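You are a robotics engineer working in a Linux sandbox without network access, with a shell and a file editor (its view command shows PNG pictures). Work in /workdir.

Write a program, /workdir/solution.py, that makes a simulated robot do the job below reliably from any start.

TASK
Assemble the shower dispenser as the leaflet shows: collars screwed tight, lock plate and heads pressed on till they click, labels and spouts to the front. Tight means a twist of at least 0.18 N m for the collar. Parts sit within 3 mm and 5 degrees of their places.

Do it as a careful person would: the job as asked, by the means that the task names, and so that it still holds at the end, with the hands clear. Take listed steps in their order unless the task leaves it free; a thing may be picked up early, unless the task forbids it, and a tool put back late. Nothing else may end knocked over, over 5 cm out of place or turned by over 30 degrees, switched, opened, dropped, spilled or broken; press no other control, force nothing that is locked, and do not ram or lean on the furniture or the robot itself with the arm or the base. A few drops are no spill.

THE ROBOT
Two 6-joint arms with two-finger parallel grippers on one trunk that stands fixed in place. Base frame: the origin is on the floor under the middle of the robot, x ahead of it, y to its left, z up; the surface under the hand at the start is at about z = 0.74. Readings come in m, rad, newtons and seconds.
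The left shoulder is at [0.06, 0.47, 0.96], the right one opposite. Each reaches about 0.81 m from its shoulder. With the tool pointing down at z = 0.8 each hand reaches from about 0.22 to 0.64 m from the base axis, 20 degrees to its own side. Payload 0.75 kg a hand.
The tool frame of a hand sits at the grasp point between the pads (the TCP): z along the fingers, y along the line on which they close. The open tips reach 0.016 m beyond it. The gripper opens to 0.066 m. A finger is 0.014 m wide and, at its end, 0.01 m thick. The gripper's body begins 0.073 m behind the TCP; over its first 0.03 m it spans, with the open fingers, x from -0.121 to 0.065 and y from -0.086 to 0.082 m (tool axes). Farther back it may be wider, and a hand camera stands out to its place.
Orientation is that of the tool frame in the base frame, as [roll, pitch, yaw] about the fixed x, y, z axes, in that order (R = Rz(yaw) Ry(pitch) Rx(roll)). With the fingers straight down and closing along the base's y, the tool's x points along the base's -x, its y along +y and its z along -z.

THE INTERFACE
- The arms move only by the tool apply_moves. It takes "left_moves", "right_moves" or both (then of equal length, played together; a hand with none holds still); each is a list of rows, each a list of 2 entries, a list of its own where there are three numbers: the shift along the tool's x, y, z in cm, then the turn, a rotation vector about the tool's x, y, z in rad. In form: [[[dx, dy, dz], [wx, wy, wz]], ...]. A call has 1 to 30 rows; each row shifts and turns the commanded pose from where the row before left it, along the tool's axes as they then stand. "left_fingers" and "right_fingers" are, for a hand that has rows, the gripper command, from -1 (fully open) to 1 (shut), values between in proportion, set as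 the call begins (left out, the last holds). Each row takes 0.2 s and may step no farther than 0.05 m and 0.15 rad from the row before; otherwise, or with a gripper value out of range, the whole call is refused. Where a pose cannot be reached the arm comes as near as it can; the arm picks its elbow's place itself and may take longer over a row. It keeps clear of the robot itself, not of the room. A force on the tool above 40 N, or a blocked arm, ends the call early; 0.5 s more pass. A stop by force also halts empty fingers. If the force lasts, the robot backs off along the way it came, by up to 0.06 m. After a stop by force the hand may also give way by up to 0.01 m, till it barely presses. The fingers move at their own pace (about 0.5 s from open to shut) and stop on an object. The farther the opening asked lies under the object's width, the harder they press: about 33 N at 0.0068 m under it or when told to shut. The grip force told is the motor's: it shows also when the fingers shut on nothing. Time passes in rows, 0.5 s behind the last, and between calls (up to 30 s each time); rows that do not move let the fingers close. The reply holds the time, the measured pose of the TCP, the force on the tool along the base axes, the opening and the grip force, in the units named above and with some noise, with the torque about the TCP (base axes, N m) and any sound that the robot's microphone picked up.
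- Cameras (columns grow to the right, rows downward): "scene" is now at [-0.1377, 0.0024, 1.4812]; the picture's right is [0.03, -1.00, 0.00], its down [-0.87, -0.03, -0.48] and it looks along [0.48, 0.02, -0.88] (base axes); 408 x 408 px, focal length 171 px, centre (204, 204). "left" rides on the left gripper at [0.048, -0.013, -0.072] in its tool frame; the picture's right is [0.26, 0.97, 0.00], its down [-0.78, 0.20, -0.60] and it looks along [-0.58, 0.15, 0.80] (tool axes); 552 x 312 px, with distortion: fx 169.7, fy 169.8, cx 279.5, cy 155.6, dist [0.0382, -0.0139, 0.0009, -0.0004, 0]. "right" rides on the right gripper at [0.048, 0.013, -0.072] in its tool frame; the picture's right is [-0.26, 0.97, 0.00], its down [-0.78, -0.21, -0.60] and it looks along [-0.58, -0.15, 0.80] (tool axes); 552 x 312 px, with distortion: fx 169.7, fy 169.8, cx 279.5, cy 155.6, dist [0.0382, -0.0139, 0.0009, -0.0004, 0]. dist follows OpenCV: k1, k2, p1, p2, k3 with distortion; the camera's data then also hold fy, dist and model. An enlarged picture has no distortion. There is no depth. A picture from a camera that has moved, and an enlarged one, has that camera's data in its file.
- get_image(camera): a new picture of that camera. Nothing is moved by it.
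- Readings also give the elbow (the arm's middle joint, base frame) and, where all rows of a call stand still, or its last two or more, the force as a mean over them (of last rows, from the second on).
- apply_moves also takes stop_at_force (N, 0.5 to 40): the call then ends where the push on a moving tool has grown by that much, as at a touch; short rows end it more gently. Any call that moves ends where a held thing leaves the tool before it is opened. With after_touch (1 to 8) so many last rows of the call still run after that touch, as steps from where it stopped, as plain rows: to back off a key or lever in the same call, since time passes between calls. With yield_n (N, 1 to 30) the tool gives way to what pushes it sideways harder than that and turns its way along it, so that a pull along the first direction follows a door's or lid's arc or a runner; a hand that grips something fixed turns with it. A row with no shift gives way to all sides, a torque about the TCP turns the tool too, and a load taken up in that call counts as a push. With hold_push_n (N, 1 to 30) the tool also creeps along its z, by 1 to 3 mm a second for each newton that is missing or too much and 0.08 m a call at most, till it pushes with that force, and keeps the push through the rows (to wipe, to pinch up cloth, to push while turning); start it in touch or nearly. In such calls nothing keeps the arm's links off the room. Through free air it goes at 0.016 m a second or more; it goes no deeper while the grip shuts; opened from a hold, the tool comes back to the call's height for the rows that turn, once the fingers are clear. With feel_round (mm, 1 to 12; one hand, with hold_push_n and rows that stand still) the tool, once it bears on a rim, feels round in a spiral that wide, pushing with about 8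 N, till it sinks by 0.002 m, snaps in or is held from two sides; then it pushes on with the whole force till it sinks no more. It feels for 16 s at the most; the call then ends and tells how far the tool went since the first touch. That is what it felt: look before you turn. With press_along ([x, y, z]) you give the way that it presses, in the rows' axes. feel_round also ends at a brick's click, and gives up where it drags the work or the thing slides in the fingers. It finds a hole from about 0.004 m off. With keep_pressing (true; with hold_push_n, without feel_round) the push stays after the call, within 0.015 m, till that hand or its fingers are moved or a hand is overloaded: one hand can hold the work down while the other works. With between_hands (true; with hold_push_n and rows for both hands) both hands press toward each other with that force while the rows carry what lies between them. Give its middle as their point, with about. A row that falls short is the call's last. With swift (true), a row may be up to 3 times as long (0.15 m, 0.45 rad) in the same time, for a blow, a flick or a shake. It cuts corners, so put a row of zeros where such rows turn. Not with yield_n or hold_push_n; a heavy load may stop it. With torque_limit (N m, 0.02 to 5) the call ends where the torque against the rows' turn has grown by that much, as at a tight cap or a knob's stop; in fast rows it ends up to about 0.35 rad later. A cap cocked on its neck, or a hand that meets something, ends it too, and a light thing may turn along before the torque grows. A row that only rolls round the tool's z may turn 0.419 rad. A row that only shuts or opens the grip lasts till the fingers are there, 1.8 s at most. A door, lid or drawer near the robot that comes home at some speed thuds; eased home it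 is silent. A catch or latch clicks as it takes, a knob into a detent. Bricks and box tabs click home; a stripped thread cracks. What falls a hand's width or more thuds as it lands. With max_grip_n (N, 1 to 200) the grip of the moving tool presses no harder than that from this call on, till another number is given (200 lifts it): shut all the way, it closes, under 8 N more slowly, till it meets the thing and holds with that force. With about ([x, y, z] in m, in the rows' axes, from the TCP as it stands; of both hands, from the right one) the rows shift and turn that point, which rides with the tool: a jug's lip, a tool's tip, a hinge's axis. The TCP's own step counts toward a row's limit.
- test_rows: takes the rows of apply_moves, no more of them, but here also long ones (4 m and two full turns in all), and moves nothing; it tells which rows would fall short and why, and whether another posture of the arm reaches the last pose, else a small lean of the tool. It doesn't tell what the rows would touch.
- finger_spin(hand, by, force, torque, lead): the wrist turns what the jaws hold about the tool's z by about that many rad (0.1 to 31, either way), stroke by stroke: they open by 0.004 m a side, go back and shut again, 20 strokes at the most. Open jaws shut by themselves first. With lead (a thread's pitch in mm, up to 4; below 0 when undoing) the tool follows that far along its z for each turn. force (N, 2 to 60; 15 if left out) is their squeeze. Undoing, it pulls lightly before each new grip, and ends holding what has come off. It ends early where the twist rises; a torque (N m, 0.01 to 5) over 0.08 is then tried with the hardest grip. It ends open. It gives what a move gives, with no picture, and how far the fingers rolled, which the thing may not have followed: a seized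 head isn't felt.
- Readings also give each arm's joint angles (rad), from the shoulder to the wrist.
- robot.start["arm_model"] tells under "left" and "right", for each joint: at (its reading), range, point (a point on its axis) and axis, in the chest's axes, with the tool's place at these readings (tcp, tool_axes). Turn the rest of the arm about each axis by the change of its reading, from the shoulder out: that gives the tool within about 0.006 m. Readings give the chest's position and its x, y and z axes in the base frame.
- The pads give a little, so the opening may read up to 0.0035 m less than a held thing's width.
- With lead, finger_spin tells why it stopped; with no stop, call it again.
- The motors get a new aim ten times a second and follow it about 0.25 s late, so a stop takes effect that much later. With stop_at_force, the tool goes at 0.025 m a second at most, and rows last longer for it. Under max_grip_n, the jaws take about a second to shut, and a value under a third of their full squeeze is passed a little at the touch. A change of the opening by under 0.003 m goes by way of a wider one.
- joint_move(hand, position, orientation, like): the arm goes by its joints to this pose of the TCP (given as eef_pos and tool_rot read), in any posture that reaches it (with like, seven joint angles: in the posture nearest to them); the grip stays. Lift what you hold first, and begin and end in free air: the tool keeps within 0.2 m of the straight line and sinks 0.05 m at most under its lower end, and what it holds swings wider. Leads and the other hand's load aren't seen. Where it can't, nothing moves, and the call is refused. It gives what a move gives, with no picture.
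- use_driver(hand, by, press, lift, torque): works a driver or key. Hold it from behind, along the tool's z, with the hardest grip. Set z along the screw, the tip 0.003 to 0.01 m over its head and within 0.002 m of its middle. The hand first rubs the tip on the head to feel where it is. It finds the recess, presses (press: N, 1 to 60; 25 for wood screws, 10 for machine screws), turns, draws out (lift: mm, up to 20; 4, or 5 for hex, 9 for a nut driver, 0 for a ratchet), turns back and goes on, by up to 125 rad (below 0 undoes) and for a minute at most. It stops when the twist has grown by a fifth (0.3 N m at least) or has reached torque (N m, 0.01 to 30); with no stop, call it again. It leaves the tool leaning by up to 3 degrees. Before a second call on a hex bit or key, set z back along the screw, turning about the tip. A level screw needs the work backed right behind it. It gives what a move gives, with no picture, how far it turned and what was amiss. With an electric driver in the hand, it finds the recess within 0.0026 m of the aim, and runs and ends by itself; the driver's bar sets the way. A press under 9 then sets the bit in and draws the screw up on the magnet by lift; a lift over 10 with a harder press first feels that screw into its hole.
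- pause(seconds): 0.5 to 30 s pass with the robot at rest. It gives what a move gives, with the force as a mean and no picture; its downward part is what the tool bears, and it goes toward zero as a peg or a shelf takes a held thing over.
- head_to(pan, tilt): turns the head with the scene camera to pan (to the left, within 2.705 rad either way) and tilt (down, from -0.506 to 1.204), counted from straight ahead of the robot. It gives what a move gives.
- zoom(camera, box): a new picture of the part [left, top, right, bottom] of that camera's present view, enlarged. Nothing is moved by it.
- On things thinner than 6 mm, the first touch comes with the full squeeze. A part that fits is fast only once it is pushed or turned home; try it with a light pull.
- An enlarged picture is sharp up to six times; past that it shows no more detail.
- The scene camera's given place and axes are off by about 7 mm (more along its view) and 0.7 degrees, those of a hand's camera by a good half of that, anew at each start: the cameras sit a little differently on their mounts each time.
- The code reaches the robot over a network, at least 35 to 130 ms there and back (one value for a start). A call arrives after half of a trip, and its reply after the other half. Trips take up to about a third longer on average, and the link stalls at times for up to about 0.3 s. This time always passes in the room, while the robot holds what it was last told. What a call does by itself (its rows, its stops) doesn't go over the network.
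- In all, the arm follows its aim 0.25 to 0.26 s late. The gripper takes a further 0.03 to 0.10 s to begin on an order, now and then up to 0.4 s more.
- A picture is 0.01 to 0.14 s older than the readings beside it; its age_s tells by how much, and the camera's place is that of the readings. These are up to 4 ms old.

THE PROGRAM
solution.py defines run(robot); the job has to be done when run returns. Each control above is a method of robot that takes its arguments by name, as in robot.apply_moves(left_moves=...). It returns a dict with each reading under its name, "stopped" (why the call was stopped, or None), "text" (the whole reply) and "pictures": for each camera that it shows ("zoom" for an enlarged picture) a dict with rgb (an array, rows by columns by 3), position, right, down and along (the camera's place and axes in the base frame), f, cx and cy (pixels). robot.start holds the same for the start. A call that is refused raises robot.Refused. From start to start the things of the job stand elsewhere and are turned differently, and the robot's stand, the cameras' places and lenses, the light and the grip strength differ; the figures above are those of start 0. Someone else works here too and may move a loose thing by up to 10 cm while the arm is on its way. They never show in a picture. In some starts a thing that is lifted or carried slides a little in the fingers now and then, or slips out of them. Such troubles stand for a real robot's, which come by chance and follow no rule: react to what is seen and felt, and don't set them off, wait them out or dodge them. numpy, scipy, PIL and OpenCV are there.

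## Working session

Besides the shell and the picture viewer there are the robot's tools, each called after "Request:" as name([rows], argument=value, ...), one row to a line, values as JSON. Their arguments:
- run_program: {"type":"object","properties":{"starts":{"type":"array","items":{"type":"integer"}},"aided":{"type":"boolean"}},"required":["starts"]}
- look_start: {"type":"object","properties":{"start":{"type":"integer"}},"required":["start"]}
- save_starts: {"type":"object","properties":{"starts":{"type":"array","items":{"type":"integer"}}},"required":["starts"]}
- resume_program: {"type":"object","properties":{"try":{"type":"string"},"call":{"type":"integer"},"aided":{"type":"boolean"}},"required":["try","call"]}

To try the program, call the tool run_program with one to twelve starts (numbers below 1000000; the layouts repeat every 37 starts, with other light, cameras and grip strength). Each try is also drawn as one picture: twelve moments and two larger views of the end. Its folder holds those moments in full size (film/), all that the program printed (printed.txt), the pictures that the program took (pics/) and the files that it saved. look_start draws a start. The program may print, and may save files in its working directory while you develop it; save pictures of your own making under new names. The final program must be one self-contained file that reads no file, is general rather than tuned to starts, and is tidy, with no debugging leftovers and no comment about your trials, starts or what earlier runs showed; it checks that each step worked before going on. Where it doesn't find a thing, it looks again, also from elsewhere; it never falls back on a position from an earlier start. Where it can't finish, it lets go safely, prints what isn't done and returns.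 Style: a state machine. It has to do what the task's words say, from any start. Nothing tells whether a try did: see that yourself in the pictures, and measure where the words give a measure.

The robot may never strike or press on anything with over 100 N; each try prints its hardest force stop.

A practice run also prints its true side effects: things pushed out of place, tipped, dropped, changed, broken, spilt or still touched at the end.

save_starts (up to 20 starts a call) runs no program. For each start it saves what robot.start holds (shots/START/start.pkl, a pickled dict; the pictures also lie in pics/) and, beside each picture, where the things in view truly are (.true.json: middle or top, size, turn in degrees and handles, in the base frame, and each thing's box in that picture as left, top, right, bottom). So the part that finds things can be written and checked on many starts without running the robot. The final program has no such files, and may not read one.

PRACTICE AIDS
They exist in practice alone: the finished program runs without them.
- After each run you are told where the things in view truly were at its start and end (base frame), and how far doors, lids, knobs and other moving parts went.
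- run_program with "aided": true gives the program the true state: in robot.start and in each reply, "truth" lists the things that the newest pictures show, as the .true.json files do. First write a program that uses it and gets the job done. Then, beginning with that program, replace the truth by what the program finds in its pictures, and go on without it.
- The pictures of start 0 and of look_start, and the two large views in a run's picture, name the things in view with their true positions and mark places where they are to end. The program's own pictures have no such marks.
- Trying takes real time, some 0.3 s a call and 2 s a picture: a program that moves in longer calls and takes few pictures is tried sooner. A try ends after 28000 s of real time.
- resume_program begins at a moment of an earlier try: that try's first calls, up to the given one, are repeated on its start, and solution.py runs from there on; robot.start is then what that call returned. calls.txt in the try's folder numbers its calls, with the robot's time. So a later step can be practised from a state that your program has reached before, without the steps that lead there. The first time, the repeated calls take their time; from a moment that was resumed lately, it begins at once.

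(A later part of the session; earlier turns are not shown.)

```bash
cd /workdir; cat src/h_plan.py
```

```text
# ---------------------------------------------------------------- where there is room for a hand, and ways to get there


def hand_points():
    """Points on the gripper's skin (mm), each with the way it moves as the fingers open."""
    rows = []
    for z, side in product((16, 9, 1, -9, -21, -34, -53, -73), (-1, 1)):
        half, thick = (np.interp(z, (-75, -34, 16), sizes) for sizes in ((30, 16.7, 6.5), (50, 22, 8)))
        rows += [(x, side * y, z, side) for x, y in ((-half, 1), (half, 1), (-half, thick), (0, thick), (half, thick))]
    bulk = [*product((-38, -13, 13, 38), np.linspace(-86, 86, 9), (-73,)),
            *product((-38, 38), np.linspace(-86, 86, 5), (-100, -125)), *product((0,), (-86, 86), (-100, -125)),
            *product((45, 65), (-30, 0, 30), (-65, -90)), *product((-62, -83, -104, -125), (-22, 22), (-92,)),
            *product((-125,), (-22, 22), (-120, -148, -175)), *(around(45, (-150, -185, -220, -245), 8) / MM)]
    table = np.array(rows + [(*point, 0) for point in bulk])
    return table[:, :3] * MM, table[:, 3]


HAND_POINTS, HAND_SIDES = hand_points()
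NEVER = 1e3


def tightness(gaps, least, ample):
    """Nothing where the smallest gap is ample (mm), 1 where it is the least allowed, and beyond that NEVER."""
    lack = (ample - gaps.min(-1) / MM) / (ample - least)
    return np.where(lack > 1, NEVER, np.maximum(lack, 0) ** 2)


class Room:
    """The solids that stand in the way."""

    def __init__(self, bodies):
        self.solids = []
        for body in bodies:
            pose, pad = body.pose, 0 if getattr(body, 'sure', True) else 5 * MM
            for solid in body.shape.solids:
                corners, normals = carry(pose, solid.corners), solid.planes[:, :3] @ pose[:3, :3].T
                if corners[:, 2].max() > 1 * MM:
                    planes = np.c_[normals, solid.planes[:, 3] - normals @ pose[:3, 3] - pad].astype(np.float32)
                    self.solids.append((corners.min(0), corners.max(0), planes))

    def gaps(self, P, most=35 * MM, lenience=1):
        """How far each point is from the solids and from the ground, where the gap counts so many times."""
        flat = np.ascontiguousarray(P.reshape(-1, 3).T, np.float32)
        gaps = np.minimum((flat[2] - ground(flat.T)) * lenience, most)
        for low, high, planes in self.solids:
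            near = np.flatnonzero((flat[1] > low[1] - most) & (flat[1] < high[1] + most) & (flat[2] < high[2] + most))
            near = near[np.abs(flat[0, near] - (low[0] + high[0]) / 2) < (high[0] - low[0]) / 2 + most]
            gaps[near] = np.minimum(gaps[near], (planes[:, :3] @ flat[:, near] + planes[:, 3:]).max(0))
        return gaps.reshape(P.shape[:-1])

    def hand_gaps(self, arm, tools, q, widths, lenience=1):
        """The gaps at the fingers, and at the rest of the hand and the forearm."""
        finger = HAND_SIDES != 0
        local = HAND_POINTS[finger] + np.multiply.outer(np.multiply.outer(widths, HAND_SIDES[finger] / 2), Y)
        elbow, wrist = np.moveaxis(carry(arm.mount, forward(q)[1][:, 2:4]), 1, 0)
        forearm = elbow[:, None] + np.linspace(0, 1, 7)[:, None] * (wrist - elbow)[:, None]
        return (self.gaps(carry(tools, local), lenience=lenience),
                np.c_[self.gaps(carry(tools, HAND_POINTS[~finger])), self.gaps(forearm, 80 * MM) - 45 * MM])

    def strain(self, arm, tools, widths):
        """What speaks against each of many poses of the tool: its reach, its tilt and how close things are."""
        shape, tools = tools.shape[:-2], tools.reshape(-1, 4, 4)
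        widths = np.broadcast_to(widths, shape).ravel()
        costs, tilt = np.full(len(tools), NEVER), np.pi - lean(tools)
        hopeful = np.flatnonzero((tilt < 100 * DEG) & (backward(inv(arm.mount) @ tools)[1] > -0.2))
        for chunk in np.array_split(hopeful, len(hopeful) // 3000 + 1):
            q, play = arm.posture(tools[chunk], 1)
            chunk, q, play = chunk[play > 0.1], q[play > 0.1], play[play > 0.1]
            fingers, bulk = self.hand_gaps(arm, tools[chunk], q, widths[chunk], 3)
            costs[chunk] = (np.maximum((0.5 - play) / 0.35, 0) ** 2 + (tilt[chunk] / (55 * DEG)) ** 2
                            + 1.5 * tightness(fingers, 1.5, 9) + 1.5 * tightness(bulk, 6, 28))
        return costs.reshape(shape)

    def route(self, arm, goal, load=None):
        """Postures that lead to a goal posture over all that is in the way, or None."""
        def raised(q, height, pull):
            pose = arm.pose(q)
            inward = unit((arm.mount[:3, 3] - pose[:3, 3]) * (1, 1, 0))
            q, play = arm.posture(frame(p=max(height - pose[2, 3], 0) * Z + pull * inward) @ pose, 1)
            return q if play > 0.02 else None

        def gaps_along(path):
            tools = arm.pose(path)
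            parts = list(self.hand_gaps(arm, tools, path, np.full(len(path), arm.width)))
            if load is not None:
                parts.append(self.gaps(carry(tools @ load.local, load.kind.skin)))
            return np.min([part.min(1) for part in parts], 0)

        best, least = None, NEVER
        ends = gaps_along(np.array([arm.q, goal]))
        for height, pull in product((0, 0.12, 0.16, 0.2, 0.24, 0.29, 0.35, 0.42), (0, 0.04, 0.1)):
            vias = [raised(q, height, pull) for q in (arm.q, goal)]
            if any(via is None for via in vias):
                continue
            knots, path = [arm.q, *vias, goal], []
            for a, b in zip(knots, knots[1:]):
                n = int(np.abs(b - a) @ vec(0.6, 0.6, 0.45, 0.2, 0.25, 0.12) / 0.015) + 1
                path.append(a + (b - a) * np.arange(1, n + 1)[:, None] / n)
            path = np.vstack(path)
            gaps, place = gaps_along(path), arm.pose(path)[:, :3, 3]
            aside = [length(place[:, :2] - place[k, :2]) + 0.1 * np.abs(place[:, 2] - place[k, 2]) for k in (0, -1)]
            aside[0] += 0.1 * np.abs(path - arm.q)[:, 3:].max(1)
            aside[1] += 0.1 * np.abs(path - goal)[:, 3:].max(1)
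            wanted = np.minimum(np.minimum(ends[0] + 0.5 * aside[0], ends[1] + 0.5 * aside[1]), 30 * MM)
            cost = 0.02 * len(path) + 2 * pull + 400 * max(0, (wanted - gaps).max())
            if gaps.min() > min(*ends, 8 * MM) - 2 * MM and cost < least:
                best, least = path, cost
        return best


# ---------------------------------------------------------------- grasps, and moves from grasp to release


class Grasps:
    """The ways to hold a kind of part, and how far behind them the hand starts (mm). A part that looks the same
    after a turn has twins of each."""

    def __init__(self, twins, back):
        self.twins, self.back = spin(Z, np.arange(twins) * 2 * np.pi / twins), back * MM
        self.taken, self.held = np.zeros((2, 0, 4, 4))
        self.widths, self.openings, self.costs, self.risks = np.zeros((4, 0))

    def add(self, width, yaws, point, tilts, depth, cost, skews=((0, 0),), rights=False, risk=0):
        """Pinches of a width (mm) for each turn about the part's z, at a point in the turned axes, for each tilt about
        the closing line; the point lies at a depth beyond the TCP. A skew turns the closing line about x and z, and
        the part either stays so or rights itself between the pads. The risk counts where it is put in its seat so."""
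        for yaw, tilt, (about_x, about_z) in product(yaws, tilts, skews):
            pinch, skew = spin(Z, yaw * DEG) @ shift(*vec(*point) * MM), vec(about_x, 0, about_z) * DEG
            tool = frame(DOWN) @ spin(Y, tilt * DEG) @ shift(z=-depth * MM)
            taken = pinch @ frame(turn(skew)) @ tool
            self.taken, self.held = np.vstack([self.taken, [taken]]), np.vstack([self.held, [pinch @ tool if rights else taken]])
            self.widths, self.costs = np.r_[self.widths, width * MM], np.r_[self.costs, cost + 5 * length(skew)]
            self.risks = np.r_[self.risks, risk]
        self.openings = np.minimum(self.widths + 17 * MM, OPEN)


def fan(most, step):
    return np.arange(-most, most + 1, step)


def list_grasps():
    quarters = (0, 90, 180, 270)
    grasps = BOTTLE.grasps = Grasps(1, 60)
    grasps.add(50, quarters, (0, 0, 70), fan(90, 10), 0, 0)
    grasps.add(50, quarters, (0, 0, 48), fan(110, 10), 3, 0.5)
    grasps.add(23.8, range(0, 360, 45), (0, 0, 102), fan(60, 20), 7, 1.4)
    for side, level in product((-1, 1), (16, 36, 58, 78)):
        grasps.add(50, quarters, (14 * side, 0, level), side * np.arange(84, 133, 6), 8, 1.5, product(fan(12, 12), repeat=2), True)
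    grasps = PUMP.grasps = Grasps(24, 45)
    grasps.add(12, (0,), (0, 0, 13), fan(90, 10), 8, 0)
    grasps = COLLAR.grasps = Grasps(24, 45)
    grasps.add(32, (0,), (0, 0, 11), (0,), 8, 0)
    grasps.add(32, (0,), (0, 0, 11), fan(90, 10), 8, 0.4)
    grasps = PLATE.grasps = Grasps(2, 45)
    for place in (-108, -96, -64, -32, 0, 32, 64, 96, 108):
        cost = abs(place) / 80
        grasps.add(46, (90,), (place, 0, 2.5), fan(50, 10), 10, cost)
        grasps.add(46, (90,), (place, 0, 2.5), (0,), 14.4, cost + 1)
        grasps.add(46, (90,), (place, 0, 2.5), fan(45, 5), 9, cost + 1.5, product((-9, 9), (0,)))
    grasps = HEAD.grasps = Grasps(1, 45)
    for yaw, risk in ((180, 0), (0, 3)):
        grasps.add(24.5, (yaw,), (0, 0, 15), fan(70, 10), 7, 0, risk=risk)
        grasps.add(24.5, yaw + vec(-40, -20, 20, 40), (0, 0, 15), fan(40, 10), 7, 0.3, risk=risk)
    for side, depth in product((-1, 1), (8, 11)):
        grasps.add(52, (90 * side,), (0, 14 * side, 16), fan(130, 10), depth, depth / 8, product((0,), fan(9, 9)), risk=6)


list_grasps()


def ways_out(room, arm, tools, openings, back):
    """For poses of the tool, the best of three shifts that take the open fingers off a part, along the fingers or
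    more upward, and its cost."""
    y, z = tools[:, :3, 1], tools[:, :3, 2]
    costs, shifts = np.full(len(tools), NEVER), -back * z
    for share in (0, 0.5, 1):
        k = np.flatnonzero(costs > 3)
        way = back * unit(share * unit(Z - y[k] * y[k, 2:]) - (1 - share) * z[k])
        cost = share + np.max([room.strain(arm, frame(p=part * way) @ tools[k], openings[k]) for part in (0.3, 0.6, 1)], 0)
        turned = backward(inv(arm.mount) @ frame(p=way) @ tools[k])[0] - backward(inv(arm.mount) @ tools[k])[0]
        better = (cost < costs[k]) & (np.abs(turned).max(-1, initial=0) < 1.0)
        costs[k[better]], shifts[k[better]] = cost[better], way[better]
    return costs, shifts


def holding(room, arm, kind, poses, rises, ways):
    """For each pose of a part and each of some ways (grasp, width, opening) to hold it: the cost of coming to it or
    leaving it, open-handed and, laden, through some heights above it; and the twin that makes it least."""
    tools = poses[:, None, None] @ kind.grasps.twins[:, None] @ ways[0]
    widths, openings = (np.broadcast_to(way, tools.shape[:-2]) for way in ways[1:])
    costs = room.strain(arm, tools, openings)
    for rise in rises:
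        live = costs < NEVER
        costs[live] = np.maximum(costs[live], room.strain(arm, shift(z=rise) @ tools[live], widths[live]))
    live = costs < NEVER
    costs[live] = np.maximum(costs[live], ways_out(room, arm, tools[live], openings[live], kind.grasps.back)[0])
    return costs.min(1), costs.argmin(1)


class Spot:
    """A place to set a part down on the way."""

    on, rest, stations = None, 3 * MM, np.array([(25, 0)]) * MM

    def __init__(self, pose):
        self.pose = pose


class Move:
    """One part taken by one arm with one grasp to its seat, or to a spot where it is taken afresh."""

    def __init__(self, cost, arm, thing, seat, grasp, taken, placed):
        grasps = thing.kind.grasps
        self.cost, self.arm, self.thing, self.seat = cost, arm, thing, seat
        self.grasp, self.turn = grasps.twins[taken] @ grasps.taken[grasp], grasps.twins[placed] @ inv(grasps.twins[taken])
        self.righting = inv(grasps.held[grasp]) @ grasps.taken[grasp]
        self.width, self.opening = grasps.widths[grasp], grasps.openings[grasp]
        self.alike = length(offset(grasps.taken, grasps.taken[grasp]) * vec(20, 20, 20, 1, 1, 1)) < 0.4
        self.failures, self.outward = 0, Z

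    def blame(self):
        """Makes this arm, and grasps like this one, less likely to be chosen for the part again."""
        self.failures += 1
        self.thing.mishaps[self.arm] = self.thing.mishaps.get(self.arm, 0) + 0.3 + 0.7 * self.alike

    def taking(self, short=0.0):
        """The tool's pose at the grip, or short of it by so much."""
        return frame(p=short * self.outward) @ self.thing.pose @ self.grasp

    def find_way_out(self, world, tool):
        room, back = Room(world.bodies(but=self.thing)), self.thing.kind.grasps.back
        self.outward = ways_out(room, self.arm, tool[None], vec(self.opening), back)[1][0] / back

    def placing(self, height):
        return shift(z=height) @ self.seat.pose @ self.turn @ inv(self.thing.local)

    def height(self):
        return self.thing.pose[2, 3] - self.seat.pose[2, 3]


def rise_from(room, thing):
    """How far a part has to be lifted straight up to come free."""
    rises = np.arange(20, 111, 10) * MM
    free = room.gaps(carry(shift(z=rises) @ thing.pose, thing.kind.skin)).min(1) > 2 * MM
    return rises[free.argmax()] + 10 * MM


def resting_places(world, room, kind, count):
    """Poses in which a part can be set down, at roomy spots of the board: by turns near to both arms and to one."""
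    spots = np.array([(x, y, 0) for x in range(-60, 171, 10) for y in range(-340, 341, 10)]) * MM
    space = room.gaps(spots[:, None] + np.outer((5, 30, 60, 90), Z) * MM, 60 * MM + kind.radius / 2, 100).min(1)
    reaches = np.sort([length((spots - arm.mount[:3, 3])[:, :2]) for arm in world.arms], 0)
    space[(space < 30 * MM) | (spots[:, 0] < BOARD[0] * MM + min(kind.radius, 50 * MM) - 5 * MM)] = -1
    chosen = []
    for k in range(count):
        chosen.append(spots[(space - 0.4 * np.maximum(reaches[k % 2] - 0.48, 0)).argmax()])
        space[length(spots - chosen[-1]) < 50 * MM] = -1
    poses = frame(p=np.array(chosen))[:, None, None] @ spin(Z, np.arange(0, 360, 20) * DEG)[:, None] @ kind.stands
    poses = kind.grounded((poses @ shift(*-kind.middle)).reshape(-1, 4, 4))
    return poses[room.gaps(carry(poses, kind.skin) + 2 * MM * Z, lenience=100).min(1) > 12 * MM]


def spot_for(world, move):
    """The handiest spot for a part as it is held."""
    room, tool = Room(world.bodies(but=move.thing)), inv(move.thing.local)
    poses = resting_places(world, room, move.thing.kind, 12)
    costs = sum(room.strain(move.arm, shift(z=height) @ poses @ tool, move.opening) for height in (Spot.rest, 25 * MM, 50 * MM))
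    if costs.min(initial=NEVER) >= NEVER:
        raise Trouble('no spot to set the %s down' % move.thing.name)
    return Spot(poses[costs.argmin()])


class Options:
    """The moves that are open for one part: what it costs each arm to take it with each of the promising grasps."""

    def __init__(self, world, thing):
        self.world, self.thing, self.kind, self.room = world, thing, thing.kind, Room(world.bodies(but=thing))
        grasps = self.kind.grasps
        taking, twins = self.costs(thing.pose[None], [rise_from(self.room, thing)], (grasps.taken, grasps.widths, grasps.openings))
        taking += grasps.costs + [[thing.mishaps.get(arm, 0) + 0 * grasps.costs] for arm in world.arms]
        self.which = np.union1d(np.flatnonzero(grasps.costs < 1.45), np.argsort(taking.min((0, 1)))[:40])
        self.taking, self.twins = taking[..., self.which], twins[..., self.which]
        self.ways = grasps.held[self.which], grasps.widths[self.which], grasps.openings[self.which]

    def costs(self, poses, rises, ways):
        """Costs and twins by arm, pose and grasp."""
        return map(np.array, zip(*[holding(self.room, arm, self.kind, poses, rises, ways) for arm in self.world.arms]))

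    def landing(self, seat):
        costs, turns = self.costs((shift(z=seat.rest) @ seat.pose)[None], [3 * MM, seat.stations[0, 0] - seat.rest], self.ways)
        return costs + self.kind.grasps.risks[self.which], turns

    def cheapest(self, costs, turns, seat_at):
        a, s, g = np.unravel_index(costs.argmin(), costs.shape)
        return Move(costs[a, s, g], self.world.arms[a], self.thing, seat_at(s), self.which[g], self.twins[a, 0, g], turns[a, s, g])

    def direct(self, seat):
        placing, turns = self.landing(seat)
        return self.cheapest(self.taking + placing + NEVER * (not self.thing.labelled()), turns, lambda _: seat)

    def staged(self, seat):
        """The first of the cheapest two or three moves that take the part to a seat by way of free spots."""
        stages = resting_places(self.world, self.room, self.kind, 6)
        if not len(stages) or self.taking.min() >= NEVER:
            return self.direct(seat)
        staying, turns = self.costs(shift(z=Spot.rest) @ stages, [30 * MM], self.ways)
        onward = self.landing(seat)[0]
        for _ in range(2):
            left = (staying + onward + self.kind.grasps.costs[self.which]).min((0, 2))[:, None] + 2.5
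            onward = np.minimum(onward, (staying + left).min(1, keepdims=True))
        return self.cheapest(self.taking + staying + left, turns, lambda s: Spot(stages[s]))


def best_move(world, things, seats):
    """Shares the parts out to the seats so that all the moves are easy, and gives the easiest of them, or None."""
    options = {thing: Options(world, thing) for thing in things}
    moves = {(thing, seat): options[thing].direct(seat) for thing in things for seat in seats if seat.takes(thing)}
    shares = [list(zip(things, order)) for order in permutations(seats, len(things))]
    share = min((share for share in shares if all(pair in moves for pair in share)),
                key=lambda share: sum(min(moves[pair].cost, 7) for pair in share))
    choices = [moves[pair] for pair in share]
    for thing, seat in share:
        if min(move.cost for move in choices) > 5.5:
            choices.append(options[thing].staged(seat))
    move = min(choices, key=lambda move: move.cost)
    return move if move.cost < NEVER else None


def viewpoint(world, points, sides=(), shun=()):
    """An arm and a pose of its tool from which its camera sees the points well: if given, from one of some sides,
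    and not from near some places."""
    room, middle, options = Room(world.bodies()), points.mean(0), []
    blockers = [body for body in world.bodies() if body.shape.outside(carry(inv(body.pose), middle)) > 3 * MM]
    for arm in world.arms:
        n = 2000
        turns = spin(Z, RANDOM.uniform(-np.pi, np.pi, n)) @ frame(turn(RANDOM.normal(0, (0.12, 0.3, 0), (n, 3))) @ DOWN)
        tools = frame(p=middle) @ turns @ shift(RANDOM.uniform(0.03, 0.16, n), 0, -RANDOM.uniform(0.08, 0.22, n))
        eyes = (tools @ arm.camera.local)[:, :3, 3]
        sight = eyes - middle
        costs = room.strain(arm, tools, OPEN) + 4 * length(sight) + 0.2 * np.abs(arm.posture(tools, 1)[0] - arm.q).sum(1)
        costs += 0.8 * any(not other.parked for other in world.arms if other is not arm)
        if len(sides):
            costs += 10 * np.maximum(0.65 - (unit(sight) @ np.transpose(sides)).max(1), 0)
        for eye in shun:
            costs += 3 * np.exp(-(length(eyes - eye) / 0.08) ** 2)
        for k in np.argsort(costs)[:25]:
            if costs[k] < NEVER:
                hidden = np.mean(ranges(blockers, eyes[k], unit(points - eyes[k])) < length(points - eyes[k]))
                fingers = room.hand_gaps(arm, tools[k][None], arm.posture(tools[k][None])[0], vec(OPEN))[0]
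                options.append((costs[k] + 6 * hidden + tightness(fingers[0], 12, 30), arm, tools[k]))
    cost, arm, tool = min(options, key=lambda option: option[0], default=(NEVER, None, None))
    return (arm, tool) if cost < NEVER else (None, None)
```

```bash
cd /workdir; cat src/i_skills.py
```

```text
# ---------------------------------------------------------------- what the hands do


def load_of(world, arm):
    return next((thing for thing in world.things if thing.parent is arm.tool), None)


def travel(world, arm, q, width=None):
    """Takes the tool, and what it holds, over all that is in the way to a posture."""
    load = load_of(world, arm)
    path = Room(world.bodies(but=load)).route(arm, q, load)
    if path is None:
        raise Trouble('no free way for the %s hand' % arm.side)
    path = np.vstack([arm.q, path])
    steps = offset(forward(path[:-1])[0], forward(path[1:])[0])
    way = np.r_[0, np.cumsum(np.maximum(length(steps[:, :3]) / (30 * MM), length(steps[:, 3:]) / 0.13))]
    stops = np.linspace(0, way[-1], int(way[-1]) + 2)[1:]
    if not arm.follow(np.transpose([np.interp(stops, way, joint) for joint in path.T]), width):
        raise Trouble('the %s arm was stopped on its way' % arm.side)


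def park(world, arms):
    for arm in arms:
        if not arm.parked:
            travel(world, arm, arm.parking)


def bring(world, arm, goal, width=None):
    """Travels to a pose of the tool with the other arm out of the way. An arm that has not yet been seen
    against the board goes by way of a look at the bracket."""
    park(world, [other for other in world.arms if other is not arm])
    if not len(arm.drift.postures):
        get_bearings(world, arm)
    q, play = arm.posture(goal)
    if play < 0:
        raise Trouble('out of reach of the %s hand' % arm.side)
    travel(world, arm, q, width)


def get_bearings(world, arm):
    tilt, yaw, x, y, z = ((0, 50, 0.07, 0.12, 0.23), (0, 20, 0.12, 0.2, 0.25), (-15, 70, 0.03, 0.16, 0.22))[arm.attempts % 3]
    arm.attempts += 1
    goal = frame(turn(-arm.sign * yaw * DEG * Z) @ DOWN, (x, arm.sign * y, z)) @ spin(Y, tilt * DEG)
    for _ in range(30):
        if arm.posture(goal)[1] < 0.3:
            goal = frame(p=0.01 * unit((arm.mount[:3, 3] - goal[:3, 3]) * (1, 1, 0))) @ goal
    travel(world, arm, arm.posture(goal)[0], OPEN)
    if not (arm.calibrated or world.calibrate(arm)):
        raise Trouble('the %s camera does not make out the fingers' % arm.side)
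    world.look(arm)


def examine(world, arm, thing):
    """Looks at a part; where it is not as expected, seeks it close by, or turned in its seat. Tells whether it has
    stayed put."""
    before = thing.pose
    views = world.look(arm, [thing])
    if thing.seat:
        if thing.credit < GOOD:
            turned = on_holder(thing, views, world.bodies(but=thing) + arm.fingers, thing.seat.pose)
            thing.credit, thing.local = max(turned, (thing.credit, thing.local), key=lambda result: result[0])
        return thing.credit > 0.2
    if thing.credit < GOOD:
        world.find(thing, views, thing.kind.centre(before), 0.13, (thing.credit, thing.local))
        if thing.found and apart(thing.kind, thing.pose, before) > 4 * MM:
            world.look(arm, [thing])
    thing.found = thing.sure = thing.credit > FAIR
    if not thing.found:
        world.phantoms.append(thing.kind.centre(before))
    return thing.found and apart(thing.kind, thing.pose, before) < 8 * MM


def grasp(world, move):
    """Goes to a part and grips it. Tells whether the part was still where the move expected it."""
    arm, thing, back = move.arm, move.thing, move.thing.kind.grasps.back
    move.find_way_out(world, move.taking())
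    bring(world, arm, move.taking(back), move.opening)
    if not examine(world, arm, thing):
        return False
    arm.settle(move.taking(back), across=2 * MM, height=5 * MM, angle=1.5 * DEG)
    arm.glide(move.taking(14 * MM))
    if not examine(world, arm, thing):
        arm.glide(frame(p=(back - 14 * MM) * move.outward) @ arm.pose())
        return False
    arm.settle(move.taking(14 * MM), height=4 * MM)
    arm.glide(move.taking())
    if -arm.miss(move.taking())[0] @ move.outward > 5 * MM:
        raise Trouble('the fingers have met something beside the %s' % thing.name)
    arm.settle(move.taking(), across=1.2 * MM, tries=3)
    if not arm.grip(move.width):
        raise Trouble('the %s did not come into the fingers' % thing.name)
    return True


def pick_up(world, move):
    """Takes the gripped part as riding with the tool, centred between the pads, and lifts it free."""
    thing, skew = move.thing, lean(move.righting) / DEG / 4
    thing.attach(move.arm.tool)
    thing.local = move.righting @ thing.local
    thing.local = shift(y=-(thing.local @ move.grasp @ inv(move.righting))[1, 3]) @ thing.local
    thing.doubt = spread(*vec(1.5, 0.7, 1.5, 1.5, 2.5, 1.5) + skew)
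    lift(world, move.arm, thing)


def lift(world, arm, thing):
    arm.glide(shift(z=rise_from(Room(world.bodies(but=thing)), thing)) @ arm.pose())


def watch(world, move, points=None):
    """Looks at the held part, and at the part that it is to go on."""
    return world.look(move.arm, [move.thing] + [move.seat.on] * isinstance(move.seat.on, Thing), points)


def aim(world, move, station, aside=np.zeros(3)):
    """Holds the part at a station over its seat, looking and correcting till it is centred."""
    arm, thing, seat = move.arm, move.thing, move.seat
    height, level = seat.stations[station]
    across, angle = (0.6 * MM, min(0.8 * DEG, 0.8 * MM / thing.kind.bounds[1, 1])) if station else (1.5 * MM, 1.2 * DEG)
    for _ in range(4):
        closely = station and thing.kind is not HEAD
        shown = around(thing.kind.bounds[1, 0] / MM, (level / MM,), 4) if closely else thing.kind.hull
        watch(world, move, np.vstack([carry(thing.pose, shown), seat.pose[:3, 3] + (level + height - 8 * MM) * Z]))
        goal, point = frame(p=aside) @ move.placing(height), carry(thing.local, (0, 0, level))
        away, askew = arm.miss(goal, point)
        if length(away[:2]) < across and length(askew) < 1.2 * angle:
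            return
        if arm.settle(goal, point, 0.8 * across, 2 * MM, angle) and length(away[:2]) < 3 * across and length(askew) < 2 * DEG:
            return
    if length(arm.miss(goal, point)[0][:2]) > 3 * MM:
        raise Trouble('the %s cannot be brought over its place' % thing.name)


def deliver(world, move):
    bring(world, move.arm, move.placing(move.seat.stations[0, 0]))
    for station, (height, _) in enumerate(move.seat.stations):
        if station:
            move.arm.glide(move.placing(height))
        aim(world, move, station)


def sink(move, aside=np.zeros(3)):
    """Lowers the part in short steps till it rests or is caught. Gives how far above its seat it has stayed."""
    arm, rest = move.arm, move.seat.rest
    beyond = 0 if move.thing.kind is PLATE else 4 * MM
    height, stalls = move.height(), 0
    while stalls < 2 and height > rest - beyond + 1.5 * MM:
        goal = max(height - (8 if height > rest + 12 * MM else 6) * MM - 2 * MM * stalls, rest - beyond)
        arm.glide(frame(p=aside) @ move.placing(goal), touch=True)
        height, before = move.height(), height
        stalls = (2 if height < rest + 2 * MM else stalls + 1) if before - height < 0.5 * (before - goal) else 0
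    return height


def insert(world, move):
    """Lowers the part into its seat; where it catches on the way, lifts it, aims afresh and tries again."""
    arm, thing, seat = move.arm, move.thing, move.seat
    aside, clicks = np.zeros(3), arm.clicks
    for attempt in range(5):
        height = sink(move, aside)
        if thing.kind is HEAD and height > seat.rest + 4 * MM:
            arm.feel()
            height = move.height()
        if arm.clicks > clicks:
            return
        if height < seat.rest + 5 * MM:
            watch(world, move)
            if seat.misfit(thing)[1] < seat.rest + 4 * MM:
                return
        aside = min(attempt, 2) * 0.5 * MM * vec(np.cos(2.4 * attempt), np.sin(2.4 * attempt), 0)
        arm.glide(move.placing(seat.stations[1, 0]))
        aim(world, move, 1, aside)
    raise Trouble('the %s does not go into its place' % thing.name)


def back_off(world, move):
    move.arm.open(move.opening)
    move.find_way_out(world, move.arm.pose())
    move.arm.glide(frame(p=move.thing.kind.grasps.back * move.outward) @ move.arm.pose())


def let_go(world, move):
    move.thing.attach(None)
    move.thing.doubt = spread(1, 1, 1.5, 1, 1, 1)
    if move.thing.fast:
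        move.seat.fill(move.thing)
    back_off(world, move)


def withdraw(world, arm):
    """After a mishap: takes a hand out from among the parts, with its load if it still has one."""
    load = load_of(world, arm)
    if load and arm.width < 4 * MM:
        load.attach(None)
        load.found = load.sure = False
        arm.held_width, load = 0.0, None
    if load:
        load.doubt = SLID
        lift(world, arm, load)
    else:
        if arm.shut and arm.width > 2 * MM:
            arm.open(arm.width + 14 * MM)
        room, tool = Room(world.bodies()), arm.pose()
        if room.hand_gaps(arm, tool[None], arm.q[None], vec(arm.width))[0].min() < 15 * MM:
            arm.glide(frame(p=45 * MM * unit(Z - tool[:3, 1] * tool[2, 1])) @ tool)


# ---------------------------------------------------------------- pressing a part home, and turning a spout to the front

MOST_FORCE = 32


def fingertips(thing, yaws, tilts):
    """Poses of the tool that have the tips of the fingers on top of a part."""
    top = frame(p=carry(thing.pose, thing.kind.bounds[1] * Z)) @ spin(Z, heading(thing.pose) + yaws)
    return top @ frame(DOWN) @ spin(Y, tilts) @ shift(z=-16 * MM)


def press_home(world, seat):
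    """Presses on the top of the plate or a head with the fingertips. It is fast if it clicks or is seen to be down."""
    thing, room = seat.part, Room(world.bodies(but=seat.part))
    width, step = (52 * MM, 180) if thing.kind is PLATE else (6 * MM, 30)
    turns = np.array(list(product(range(0, 360, step), fan(30, 10)))) * DEG
    tools = fingertips(thing, *turns.T)
    costs = np.array([room.strain(arm, tools, width) + room.strain(arm, shift(z=50 * MM) @ tools, width) for arm in world.arms])
    a, k = np.unravel_index((costs + 2 * np.abs(turns[:, 1])).argmin(), costs.shape)
    arm = world.arms[a]
    bring(world, arm, shift(z=50 * MM) @ fingertips(thing, *turns[k]), width)
    for height, lower in ((50, 8), (8, -1)):
        world.look(arm, [thing])
        arm.settle(shift(z=height * MM) @ fingertips(thing, *turns[k]), (0, 0, 16 * MM), 1.5 * MM, 3 * MM)
        arm.glide(shift(z=lower * MM) @ fingertips(thing, *turns[k]), touch=lower < 0)
    thing.fast = arm.press(MOST_FORCE)
    thing.doubt = spread(0.5, 0.5, 2, 1, 1, 0.5)
    arm.glide(shift(z=45 * MM) @ arm.pose())
    world.look(arm, [thing])
    thing.fast |= seat.holds(thing) and thing.credit > GOOD and seat.misfit(thing)[1] < 0.9 * MM


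def swivel(world, seat):
    head = seat.part
    move = Options(world, head).direct(seat)
    if move.cost >= NEVER or not grasp(world, move):
        raise Trouble('the %s cannot be gripped' % seat.name)
    arm, axis = move.arm, frame(p=head.pose[:3, 3])
    turning = spin(Z, -seat.yaw())
    arm.glide(axis @ turning @ inv(axis) @ arm.pose(), touch=True)
    head.local, head.doubt = head.local @ turning, spread(0.5, 0.5, 0.5, 1, 1, 5)
    back_off(world, move)
    examine(world, arm, head)


# ---------------------------------------------------------------- screwing a collar tight

PITCH = 3.2 * MM
TIGHT = 0.31
COLLAR_OPENING = 45 * MM


def collar_grasp(collar, angles, tilt):
    return frame(p=collar.pose[:3, 3] + 11 * MM * Z) @ spin(Z, angles) @ frame(DOWN) @ spin(Y, tilt) @ shift(z=-8 * MM)


def plan_stroke(world, collar, at_hand):
    """The arm, the tool's tilt and its first and last angle about the collar that make the longest clockwise turn."""
    room, angles, options = Room(world.bodies(but=collar)), -np.arange(0, 720, 6) * DEG, []
    for arm, tilt in product(world.arms, vec(0, 6, -6, 12, -12, 20, -20, 30, -30) * DEG):
        tools = collar_grasp(collar, angles, tilt)
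        q, play = arm.posture(tools)
        free = (room.strain(arm, tools, COLLAR_OPENING) < NEVER) & (play > 0.17)
        breaks = np.flatnonzero(np.r_[True, ~(free[1:] & free[:-1]) | (np.abs(np.diff(q, axis=0)).max(1) > 0.25), True])
        k = np.diff(breaks).argmax()
        first, last = angles[breaks[k]], angles[breaks[k + 1] - 1]
        ease = min(np.median(play[breaks[k]:breaks[k + 1]]), 0.5)
        options.append((first - last - 6 * abs(tilt) + 4 * ease + 0.8 * (arm is at_hand), arm, tilt, first, last))
    _, arm, tilt, first, last = max(options, key=lambda option: option[0])
    if first - last < 0.6:
        raise Trouble('no hand can turn the collar')
    return arm, tilt, first, last


def screw(arm, collar, tilt, first, angles, push=4 * MM, wait=0):
    """Takes the tool round the collar's axis through some angles, following the thread with a light push."""
    tools = shift(z=(angles - first) * PITCH / (2 * np.pi) - push) @ collar_grasp(collar, angles, tilt)
    if not arm.follow(arm.posture(tools)[0], touch=True, wait=wait):
        raise Trouble('the %s hand was stopped at the collar' % arm.side)
    return angles[-1]


def stroke(arm, seat, tilt, first, last):
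    """Turns the held collar: briskly while it is well above its seat, then step by step, feeling the twist, and
    by little steps where that rises. Tells whether it has come tight, and the angle reached."""
    collar, angle, strong = seat.part, first, 0
    brisk = max(last, first - (seat.misfit(collar)[1] - 1.5 * MM) * 2 * np.pi / PITCH)
    if brisk < first - 0.2:
        angle = screw(arm, collar, tilt, first, np.arange(first - 0.13, brisk - 0.07, -0.13))
    while angle > last + 0.03 and arm.width > arm.held_width - 2 * MM:
        near = arm.twist > 0.14
        angle = screw(arm, collar, tilt, first, vec(angle - (0.04 if near else 0.12)), wait=2 * near)
        strong += arm.twist > 0.7 * TIGHT
        if arm.twist > (1 if near else 1.3) * TIGHT or strong > 5:
            return True, angle
    return False, angle


def swing(arm, collar, tilt, start, end):
    """Takes the open fingers round the collar."""
    angles = np.linspace(start, end, int(abs(end - start) / 0.14) + 2)
    if not arm.follow(arm.posture(collar_grasp(collar, angles, tilt))[0]):
        raise Trouble('the %s hand was stopped beside the collar' % arm.side)


def tighten(world, seat, at_hand):
    """Screws the collar down stroke by stroke, with a look before each grip; where it binds above its seat, turns it
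    back."""
    collar, bottle = seat.part, seat.on
    arm, tilt, first, last = plan_stroke(world, collar, at_hand)
    bring(world, arm, collar_grasp(collar, first, tilt) @ shift(z=-40 * MM), COLLAR_OPENING)
    world.look(arm, [collar, bottle])
    arm.settle(collar_grasp(collar, first, tilt) @ shift(z=-40 * MM), across=2 * MM, height=4 * MM, angle=1.5 * DEG)
    arm.glide(collar_grasp(collar, first, tilt))
    turned, tight = 0.0, False
    while not tight and turned < 4.5 * 2 * np.pi:
        world.look(arm, [collar, bottle])
        if not seat.holds(collar):
            break
        arm.settle(collar_grasp(collar, first, tilt), across=0.8 * MM)
        if not arm.grip(32 * MM):
            raise Trouble('the collar did not come into the fingers')
        height = arm.pose()[2, 3]
        tight, angle = stroke(arm, seat, tilt, first, last)
        turned += first - angle
        collar.local = shift(z=arm.pose()[2, 3] - height) @ collar.local
        collar.doubt = spread(0.7, 0.7, 1.5, 1, 1, 1)
        arm.open(COLLAR_OPENING)
        if not tight:
            swing(arm, collar, tilt, angle, first)
    world.look(arm, [collar, bottle])
    if tight and seat.misfit(collar)[1] > 2.5 * MM:
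        swing(arm, collar, tilt, angle, last)
        arm.grip(32 * MM)
        screw(arm, collar, tilt, last, np.arange(last, first, 0.1), 0.0)
        arm.open(COLLAR_OPENING)
        tight, collar.doubt = False, JOLTED
    collar.fast = tight
    arm.glide(arm.pose() @ shift(z=-35 * MM))
```

```bash
cd /workdir; cat src/j_job.py dbg.py
```

```text
# ---------------------------------------------------------------- the state machine

PATIENCE = 450
HEAD_POSES = ((0, 0.9), (0.1, 1.05), (-0.1, 0.75))
PATCHES = np.array(list(product((-70, 90, 250), (-300, -100, 100, 300), (60,)))) * MM


class Job:
    """Each state is a method that does one step, checks it, and gives the next state."""

    def __init__(self, robot):
        self.robot, self.world = robot, World(robot)
        self.troubles = Trouble, ValueError, robot.Refused
        self.move = self.thing = self.seat = self.arm = None
        self.head_turns = self.searches = self.swivels = 0
        self.ready = self.surveyed = self.reviewed = False
        self.unsearched = []

    def run(self):
        """Each step uses up some of the patience, and one that fails ten times as much."""
        state, patience = self.prepare, PATIENCE
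        while state:
            try:
                state, patience = state(), patience - 1
            except self.troubles as trouble:
                print('Trouble: %s.' % trouble)
                state, patience = self.recover, patience - 10
            if state and patience < 0:
                state = self.give_up

    def prepare(self):
        """Takes the hands out of the scene camera's way, and finds the board."""
        for arm in self.world.arms:
            if not arm.parked:
                arm.follow(np.linspace(arm.q, arm.parking, 12)[1:])
        pan, tilt = HEAD_POSES[self.head_turns % len(HEAD_POSES)]
        self.head_turns += 1
        self.robot.head_to(pan=pan, tilt=tilt)
        self.ready = self.world.find_board()
        if not self.ready:
            raise Trouble('the board is not to be seen')
        self.world.find_leaflet()
        return self.survey

    def survey(self):
        park(self.world, self.world.arms)
        self.ready = self.surveyed = self.world.survey()
        if not self.ready:
            raise Trouble('the board has moved')
        return self.choose

    def choose(self):
        """Picks what to do next within the leaflet's first step that is not yet done."""
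        world = self.world
        if self.move and self.move.thing.held:
            return self.carry
        self.move = None
        step = next((step for step in world.steps if not all(seat.done for seat in step)), None)
        if step is None:
            return self.finish if self.reviewed else self.review
        for self.seat in step:
            if self.seat.part and not self.seat.done:
                return self.fasten
        parts = [thing for thing in world.things if not thing.seat and any(seat.takes(thing) for seat in step)]
        for self.thing in parts:
            if not self.thing.found:
                return self.search if self.surveyed else self.survey
            if self.thing.credit < FAIR or world.seat_under(self.thing):
                return self.inspect
        known = [thing for thing in parts if thing.labelled() or len(thing.eyes) > 3]
        self.thing = min(parts, key=lambda thing: len(thing.eyes))
        if known:
            self.move = best_move(world, known, step)
        return self.take if self.move else self.inspect

    def search(self):
        """Looks for a missing part through a hand's camera, patch by patch outward from where it was last."""
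        world, thing = self.world, self.thing
        if not self.unsearched:
            self.searches += 1
            if self.searches > 4:
                return self.give_up
            self.unsearched = sorted(PATCHES, key=lambda patch: -length(patch - thing.centre))
        middle = self.unsearched.pop()
        points = middle + CORNERS * vec(80, 100, 60) * MM
        arm, pose = viewpoint(world, points, shun=thing.eyes)
        if arm:
            bring(world, arm, pose)
            world.find(thing, world.look(arm, points=points * (1, 1, 0.3)), middle * (1, 1, 0), 0.17)
            thing.found, thing.sure = thing.credit > FAIR, False
            thing.eyes.append(arm.camera.pose[:3, 3])
        if thing.found:
            self.unsearched, thing.eyes = [], []
            return self.inspect
        if self.unsearched:
            return self.search
        park(world, world.arms)
        return self.prepare

    def inspect(self):
        """Takes a close look at a part, from a new side; at a bottle, from one where its label may be."""
        world, thing = self.world, self.thing
        if len(thing.eyes) > 7:
            return self.give_up
        sides = [] if thing.labelled() else [(thing.pose @ spin(Z, k * np.pi / 2))[:3, :3] @ -X for k in np.flatnonzero(thing.faces >= 0)]
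        arm, pose = viewpoint(world, carry(thing.pose, thing.kind.core), sides, thing.eyes)
        thing.eyes.append(thing.centre if arm is None else (pose @ arm.camera.local)[:3, 3])
        if arm is None:
            thing.found = self.surveyed = False
            return self.choose
        bring(world, arm, pose)
        self.arm = arm
        return self.check

    def check(self):
        """Looks at a part from where the hand is, and counts it as in a seat if it is."""
        world, thing = self.world, self.thing
        if not examine(world, self.arm, thing):
            self.surveyed = False
        seat = thing.found and thing.labelled() and world.seat_under(thing)
        if seat:
            seat.fill(thing)
            if not seat.rest:
                seat.confirm()
        elif self.move and isinstance(self.move.seat, Seat):
            raise Trouble('the %s has not stayed in its place' % thing.name)
        return self.choose

    def take(self):
        self.arm, self.thing, self.surveyed = self.move.arm, self.move.thing, False
        if not grasp(self.world, self.move):
            return self.choose
        pick_up(self.world, self.move)
        self.thing.eyes = []
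        return self.carry

    def carry(self):
        """Brings the held part over its seat, or over a free spot where that has failed again and again."""
        move = self.move
        if move.failures > 1:
            move.seat, move.turn = spot_for(self.world, move), np.eye(4)
        deliver(self.world, move)
        return self.put_in if isinstance(move.seat, Seat) else self.set_down

    def put_in(self):
        move, clicks = self.move, self.arm.clicks
        insert(self.world, move)
        if move.thing.kind is HEAD and (self.arm.clicks > clicks or self.arm.press(MOST_FORCE)):
            move.thing.fast = True
        let_go(self.world, move)
        if not move.thing.fast:
            return self.check
        examine(self.world, self.arm, move.thing)
        return self.choose

    def set_down(self):
        sink(self.move)
        let_go(self.world, self.move)
        return self.check

    def fasten(self):
        """Screws a collar tight, or presses the plate or a head home."""
        world, seat, thing = self.world, self.seat, self.seat.part
        if not thing.fast and thing.kind is COLLAR:
            tighten(world, seat, self.arm)
        elif not thing.fast:
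            press_home(world, seat)
        if not thing.fast:
            if not seat.holds(thing) or thing.credit < 0.3:
                seat.empty()
            raise Trouble('the %s is not fast' % seat.name)
        if thing.kind is HEAD and abs(seat.yaw()) > 3.5 * DEG and self.swivels < 4:
            return self.straighten
        seat.confirm()
        return self.choose

    def straighten(self):
        self.swivels += 1
        swivel(self.world, self.seat)
        return self.fasten

    def review(self):
        """Looks at each head once more, as the work on its neighbours may have turned it or knocked it off."""
        world, seats = self.world, self.world.steps[-1]
        arm, pose = viewpoint(world, np.vstack([carry(seat.pose, HEAD.core) for seat in seats]))
        if arm:
            bring(world, arm, pose)
            for seat in seats:
                seat.done, seat.part.doubt = False, spread(0.7, 0.7, 0.7, 1, 1, 4)
                if not examine(world, arm, seat.part):
                    seat.empty()
        self.reviewed = True
        return self.choose

    def recover(self):
        if self.move:
            self.move.blame()
        for arm in self.world.arms:
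            withdraw(self.world, arm)
        return self.survey if self.ready else self.prepare

    def finish(self):
        park(self.world, self.world.arms)
        print('The dispenser is assembled.')

    def give_up(self):
        """Sets down what is held, takes the hands away and tells what is left to do."""
        world, move = self.world, self.move
        try:
            for arm in world.arms:
                withdraw(world, arm)
            if move and move.thing.held:
                move.seat, move.turn = spot_for(world, move), np.eye(4)
                bring(world, move.arm, move.placing(25 * MM))
                sink(move)
                let_go(world, move)
            park(world, world.arms)
        except self.troubles as trouble:
            print('Trouble: %s.' % trouble)
        print('Not done: %s.' % ', '.join(seat.name for seat in world.seats if not seat.done))


def run(robot):
    Job(robot).run()
# ================================================================ DEV HARNESS
import pickle, time, os, traceback
np.set_printoptions(precision=1, suppress=True, linewidth=200)
U = np.repeat([1e3, 1 / DEG], 3)
class Dbg: last = None; n = 0; calls = 0; truth = {}; B = None; f = None; looks = []; t = 0; cpu = time.process_time(); PICS = True
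def log(*a):
    if Dbg.f is None: Dbg.f = open('log.txt', 'w')
    print('[%d %.0fs]' % (Dbg.calls, Dbg.t), *a, file=Dbg.f, flush=True)
def draw(view, bodies, blockers=None, scale=2, gamma=0.7, apart=3, im=None, color=(255, 0, 0)):
    if im is None: im = cv2.resize((255 * (view.rgb / 255.) ** gamma).astype(np.uint8), None, fx=scale, fy=scale, interpolation=cv2.INTER_CUBIC)
    if not bodies: return im
    t = Trace(view, bodies, bodies if blockers is None else blockers, apart)
    if t.count:
        t.project()
        for u, v in (t.uv + 0.5) * scale - 0.5: cv2.circle(im, (int(round(u * 16)), int(round(v * 16))), 12, color, -1, cv2.LINE_AA, 4)
    return im
NAME = {'green': 'shampoo bottle', 'blue': 'conditioner bottle', 'orange': 'body wash bottle'}
TRUE = {'pump': 'pump', 'collar': 'collar', 'head': 'pump head', 'plate': 'lock plate'}
def versus(th):
    if Dbg.B is None: return ''
    c = [t for t in Dbg.truth if t['name'] == (NAME[th.colour] if th.kind is BOTTLE else TRUE[th.kind.name])]
    if not c: return ''
    tr = min(c, key=lambda t: length(th.centre + Dbg.B - t['centre']))
    return 'TRUE c%s yaw %s tilt %s err %s' % ((tr['centre'] - Dbg.B) * 1e3, wrap(tr['yaw'] + 90, 360), tr['tilt'], (th.centre + Dbg.B - tr['centre']) * 1e3)
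def show(th): return '%s cr %.2f c%s yaw %.1f lean %.1f %s' % (th.name, th.credit, th.centre * 1e3, heading(th.pose) / DEG, lean(th.pose) / DEG, versus(th))
class Spy:
    def __init__(self, robot):
        self.robot, self.start, self.Refused = robot, robot.start, robot.Refused; self.note(robot.start)
    def note(self, r):
        Dbg.t = r.get('time', Dbg.t)
        if r.get('truth'):
            Dbg.truth = r['truth']
            for t in r['truth']:
                if t['name'] == 'dispenser bracket':
                    B = vec(*t['centre'][:2], .75)
                    if Dbg.B is None: Dbg.B = B
                    elif Dbg.last != (t['centre'], t['yaw']): log('BRACKET', (B - Dbg.B) * 1e3, t['yaw'] + 90)
                    Dbg.last = t['centre'], t['yaw']
    def __getattr__(self, name):
        def call(**k):
            r = getattr(self.robot, name)(**k); Dbg.calls += 1; self.note(r)
            if name not in ('get_image', 'zoom'):
                h = k.get('hand') or ('left' if 'left_moves' in k else 'right')
                extra = [l for l in r['text'].split('\n') if not l.startswith(('left_', 'right_', 'time', 'chest', 'head pan', 'Done', 'truth', 'left joints', 'right joints'))]
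                log('   ', name, h[0], len(k.get(h + '_moves', ())), {a: b for a, b in k.items() if 'moves' not in a and a != 'hand'} or '', 'F', np.array(r[h + '_ft_force']), 'M %.2f' % -(Rotation.from_euler('xyz', r[h + '_tool_rot']).as_matrix()[:, 2] @ r[h + '_moment']), 'w %.1f g %.0f' % (r[h + '_width'] * 1e3, r[h + '_grip_force']), r['stopped'] or '', ' | '.join(extra)[:600])
            return r
        return call
def frames(w): return [w.arms[0].tool, w.arms[1].tool, w.bracket] + w.things
def seats(w): return w.seats
def snapshot(w): return dict(things=[(t.name, t.found, t.sure, None if t.seat is None else seats(w).index(t.seat), t.local.copy(), None if t.parent is None else frames(w).index(t.parent), t.credit, t.doubt, t.faces.copy()) for t in w.things], done=[s.done for s in seats(w)], shelf=w.shelf.local, bracket=(w.bracket.local, w.bracket.doubt), leaflet=w.leaflet.local, scene=w.scene_camera.local, mats=dict(w.mats),
    arms=[dict(q=a.q, told=a.told, mount=a.mount, cam=a.camera.local, width=a.width, tool=a.tool.local, drift=dict(a.drift.__dict__), slack=a.aim - a.q, calibrated=a.calibrated) for a in w.arms])
def restore(w, s, live=True):
    for t, (_, t.found, t.sure, seat, t.local, p, t.credit, t.doubt, t.faces) in zip(w.things, s['things']):
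        t.parent = None if p is None else frames(w)[p]
        if 'done' in s and seat is not None: t.seat = seats(w)[seat]; t.seat.part = t; t.seat.done = s['done'][seat]
    w.shelf.local, w.leaflet.local, w.scene_camera.local, w.mats = s['shelf'], s['leaflet'], s['scene'], s['mats']
    if 'bracket' in s: w.bracket.local, w.bracket.doubt = s['bracket']
    for a, d in zip(w.arms, s['arms']):
        a.mount, a.camera.local, a.calibrated = d['mount'], d['cam'], d['calibrated']; a.drift.__dict__.update(d['drift'])
        a.locate(a.told if live else d['told']); a.aim = a.q + d['slack']
        if not live:
            a.width = d['width']; a.tool.local = d['tool']
            for f, k in zip(a.fingers, (-1, 1)): f.local = shift(y=k * a.width / 2)
_view = View.__init__
def view_init(self, picture, camera): _view(self, picture, camera); self.picture = picture
View.__init__ = view_init
_look = World.look
def look(self, arm, focus=(), points=None, **k):
    before = snapshot(self); guess = arm.pose(); taken = []; failed = True
    _pic = self.picture
    def picture(*a, **k): taken.append(_pic(*a, **k)); return taken[-1]
    self.picture = picture
    try:
        views = _look(self, arm, focus, points, **k); failed = False
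        return views
    finally:
        del self.picture
        Dbg.n += 1; bl = self.bodies() + arm.fingers
        log('LOOK', Dbg.n, arm.side, 'FAILED' if failed else '', 'tool', arm.pose()[:3, 3] * 1e3, 'moved', offset(guess, arm.pose()) * U, 'board %.2f %d' % support(taken[:1], [self.board, self.bracket], bl), 'br', (offset(np.eye(4), self.bracket.local) * U)[[0, 1, 5]])
        for t in focus: log('      ', show(t), 'inhand %s' % (np.r_[t.local[:3, 3] * 1e3, t.local[:3, 2] / DEG],) if t.held else '')
        pickle.dump(dict(before=before, after=snapshot(self), side=arm.side, focus=[self.things.index(t) for t in focus], points=points, pics=[v.picture for v in taken], truth=Dbg.truth, B=Dbg.B, call=Dbg.calls, k=k), open('L%03d.pkl' % Dbg.n, 'wb'))
World.look = look
_relocate = relocate
def relocate(mover, *a):
    p = mover.local; r = _relocate(mover, *a)
    if r: log('  RELOCATED', getattr(mover, 'name', 'bracket'), offset(p, mover.local) * U)
    return r
_survey = World.survey
def survey(self, *a, **k):
    r = _survey(self, *a, **k); log('SURVEY')
    for t in self.things:
        if not t.seat and (not t.sure or t.kind is BOTTLE): log('      ', t.found, t.sure, show(t), t.faces if t.kind is BOTTLE else '')
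    return r
World.survey = survey
_settle = Arm.settle
def settle(self, goal, point=(0, 0, 0), *a, **k):
    m0 = np.r_[self.miss(goal, point)] * U; r = _settle(self, goal, point, *a, **k); log('  settle', r, m0, '->', np.r_[self.miss(goal, point)] * U); return r
Arm.settle = settle
_glide = Arm.glide
def glide(self, goal, *a, **k):
    m0 = np.r_[self.miss(goal)] * U; r = _glide(self, goal, *a, **k); log('  glide', r, m0, '->', np.r_[self.miss(goal)] * U); return r
Arm.glide = glide
def checkpoint(w, name, **more): pickle.dump(dict(snapshot(w), B=Dbg.B, **more), open('C%03d_%s.pkl' % (Dbg.calls, name), 'wb')); log('CHECKPOINT', name)
def showmove(m):
    T = m.taking(); P = m.seat.pose @ m.turn @ m.grasp
    log('MOVE cost %.2f' % m.cost, m.arm.side, m.thing.name, getattr(m.seat, 'name', 'STAGE'), 'from', T[:3, 3] * 1e3, 'z', T[:3, 2], 'x', T[:3, 0], 'to', P[:3, 3] * 1e3, 'z', P[:3, 2], 'x', P[:3, 0], 'w', m.width * 1e3)
def resume(robot, run, name):
    import glob
    f = sorted(glob.glob('/workdir/runs/%s*/C*%s.pkl' % (run, name)))[-1]; s = pickle.load(open(f, 'rb')); Dbg.calls = int(os.path.basename(f)[1:4]); Dbg.B = s.get('B', Dbg.B)
    if 'arm_model' not in robot.start or 'left' not in robot.start.get('pictures', {}):
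        st = pickle.load(open('/workdir/shots/0/start.pkl', 'rb')); robot.start = dict(st, **{k: v for k, v in robot.start.items() if k != 'pictures'})
    w = World(robot); restore(w, s); return w, s
def _state(name):
    f = getattr(Job, name)
    def g(self):
        if name != 'choose': log('STATE', name, self.thing.name if self.thing and name not in ('take', 'fasten') else '')
        if name == 'take': showmove(self.move)
        try: return f(self)
        except Exception as e:
            log('TROUBLE', repr(e), '' if isinstance(e, Trouble) else traceback.format_exc()); raise
        finally:
            if name in ('check', 'fasten'):
                for s in self.world.seats:
                    if s.part is (self.thing if name == 'check' else self.seat.part) and s.part: log('MISFIT', s.name, s.done, np.array(s.misfit(s.part)) * [1e3, 1e3, 57.3])
    setattr(Job, name, g)
for _n in 'prepare survey choose search inspect check take carry put_in set_down fasten straighten review recover finish give_up'.split(): _state(_n)
_press = Arm.press
def press(self, *a, **k):
    _follow = self.follow; rec = [(self.q, self.aim, self.reply[self.side + '_ft_force'], self.reply[self.side + '_moment'])]; p0 = self.pose()
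    def follow(*a, **k):
        r = _follow(*a, **k); rec.append((self.q, self.aim, self.reply[self.side + '_ft_force'], self.reply[self.side + '_moment']))
        log('  press', offset(p0, self.pose()) * U, 'F', np.array(rec[-1][2]), 'clicks', self.clicks); return r
    self.follow = follow
    try: return _press(self, *a, **k)
    finally: del self.follow; pickle.dump(rec, open('P%04d.pkl' % Dbg.calls, 'wb'))
Arm.press = press
def dev_run(robot, edit=None, limit=8):
    global PATIENCE
    PATIENCE = 110 + 14 * limit; t0 = time.time()
    try:
        job = Job(Spy(robot))
        if edit: edit(job)
        job.run()
    except Exception:
        log(traceback.format_exc()); print(traceback.format_exc()[-700:])
    log('END real %.0f cpu %.0f' % (time.time() - t0, time.process_time() - Dbg.cpu))
```

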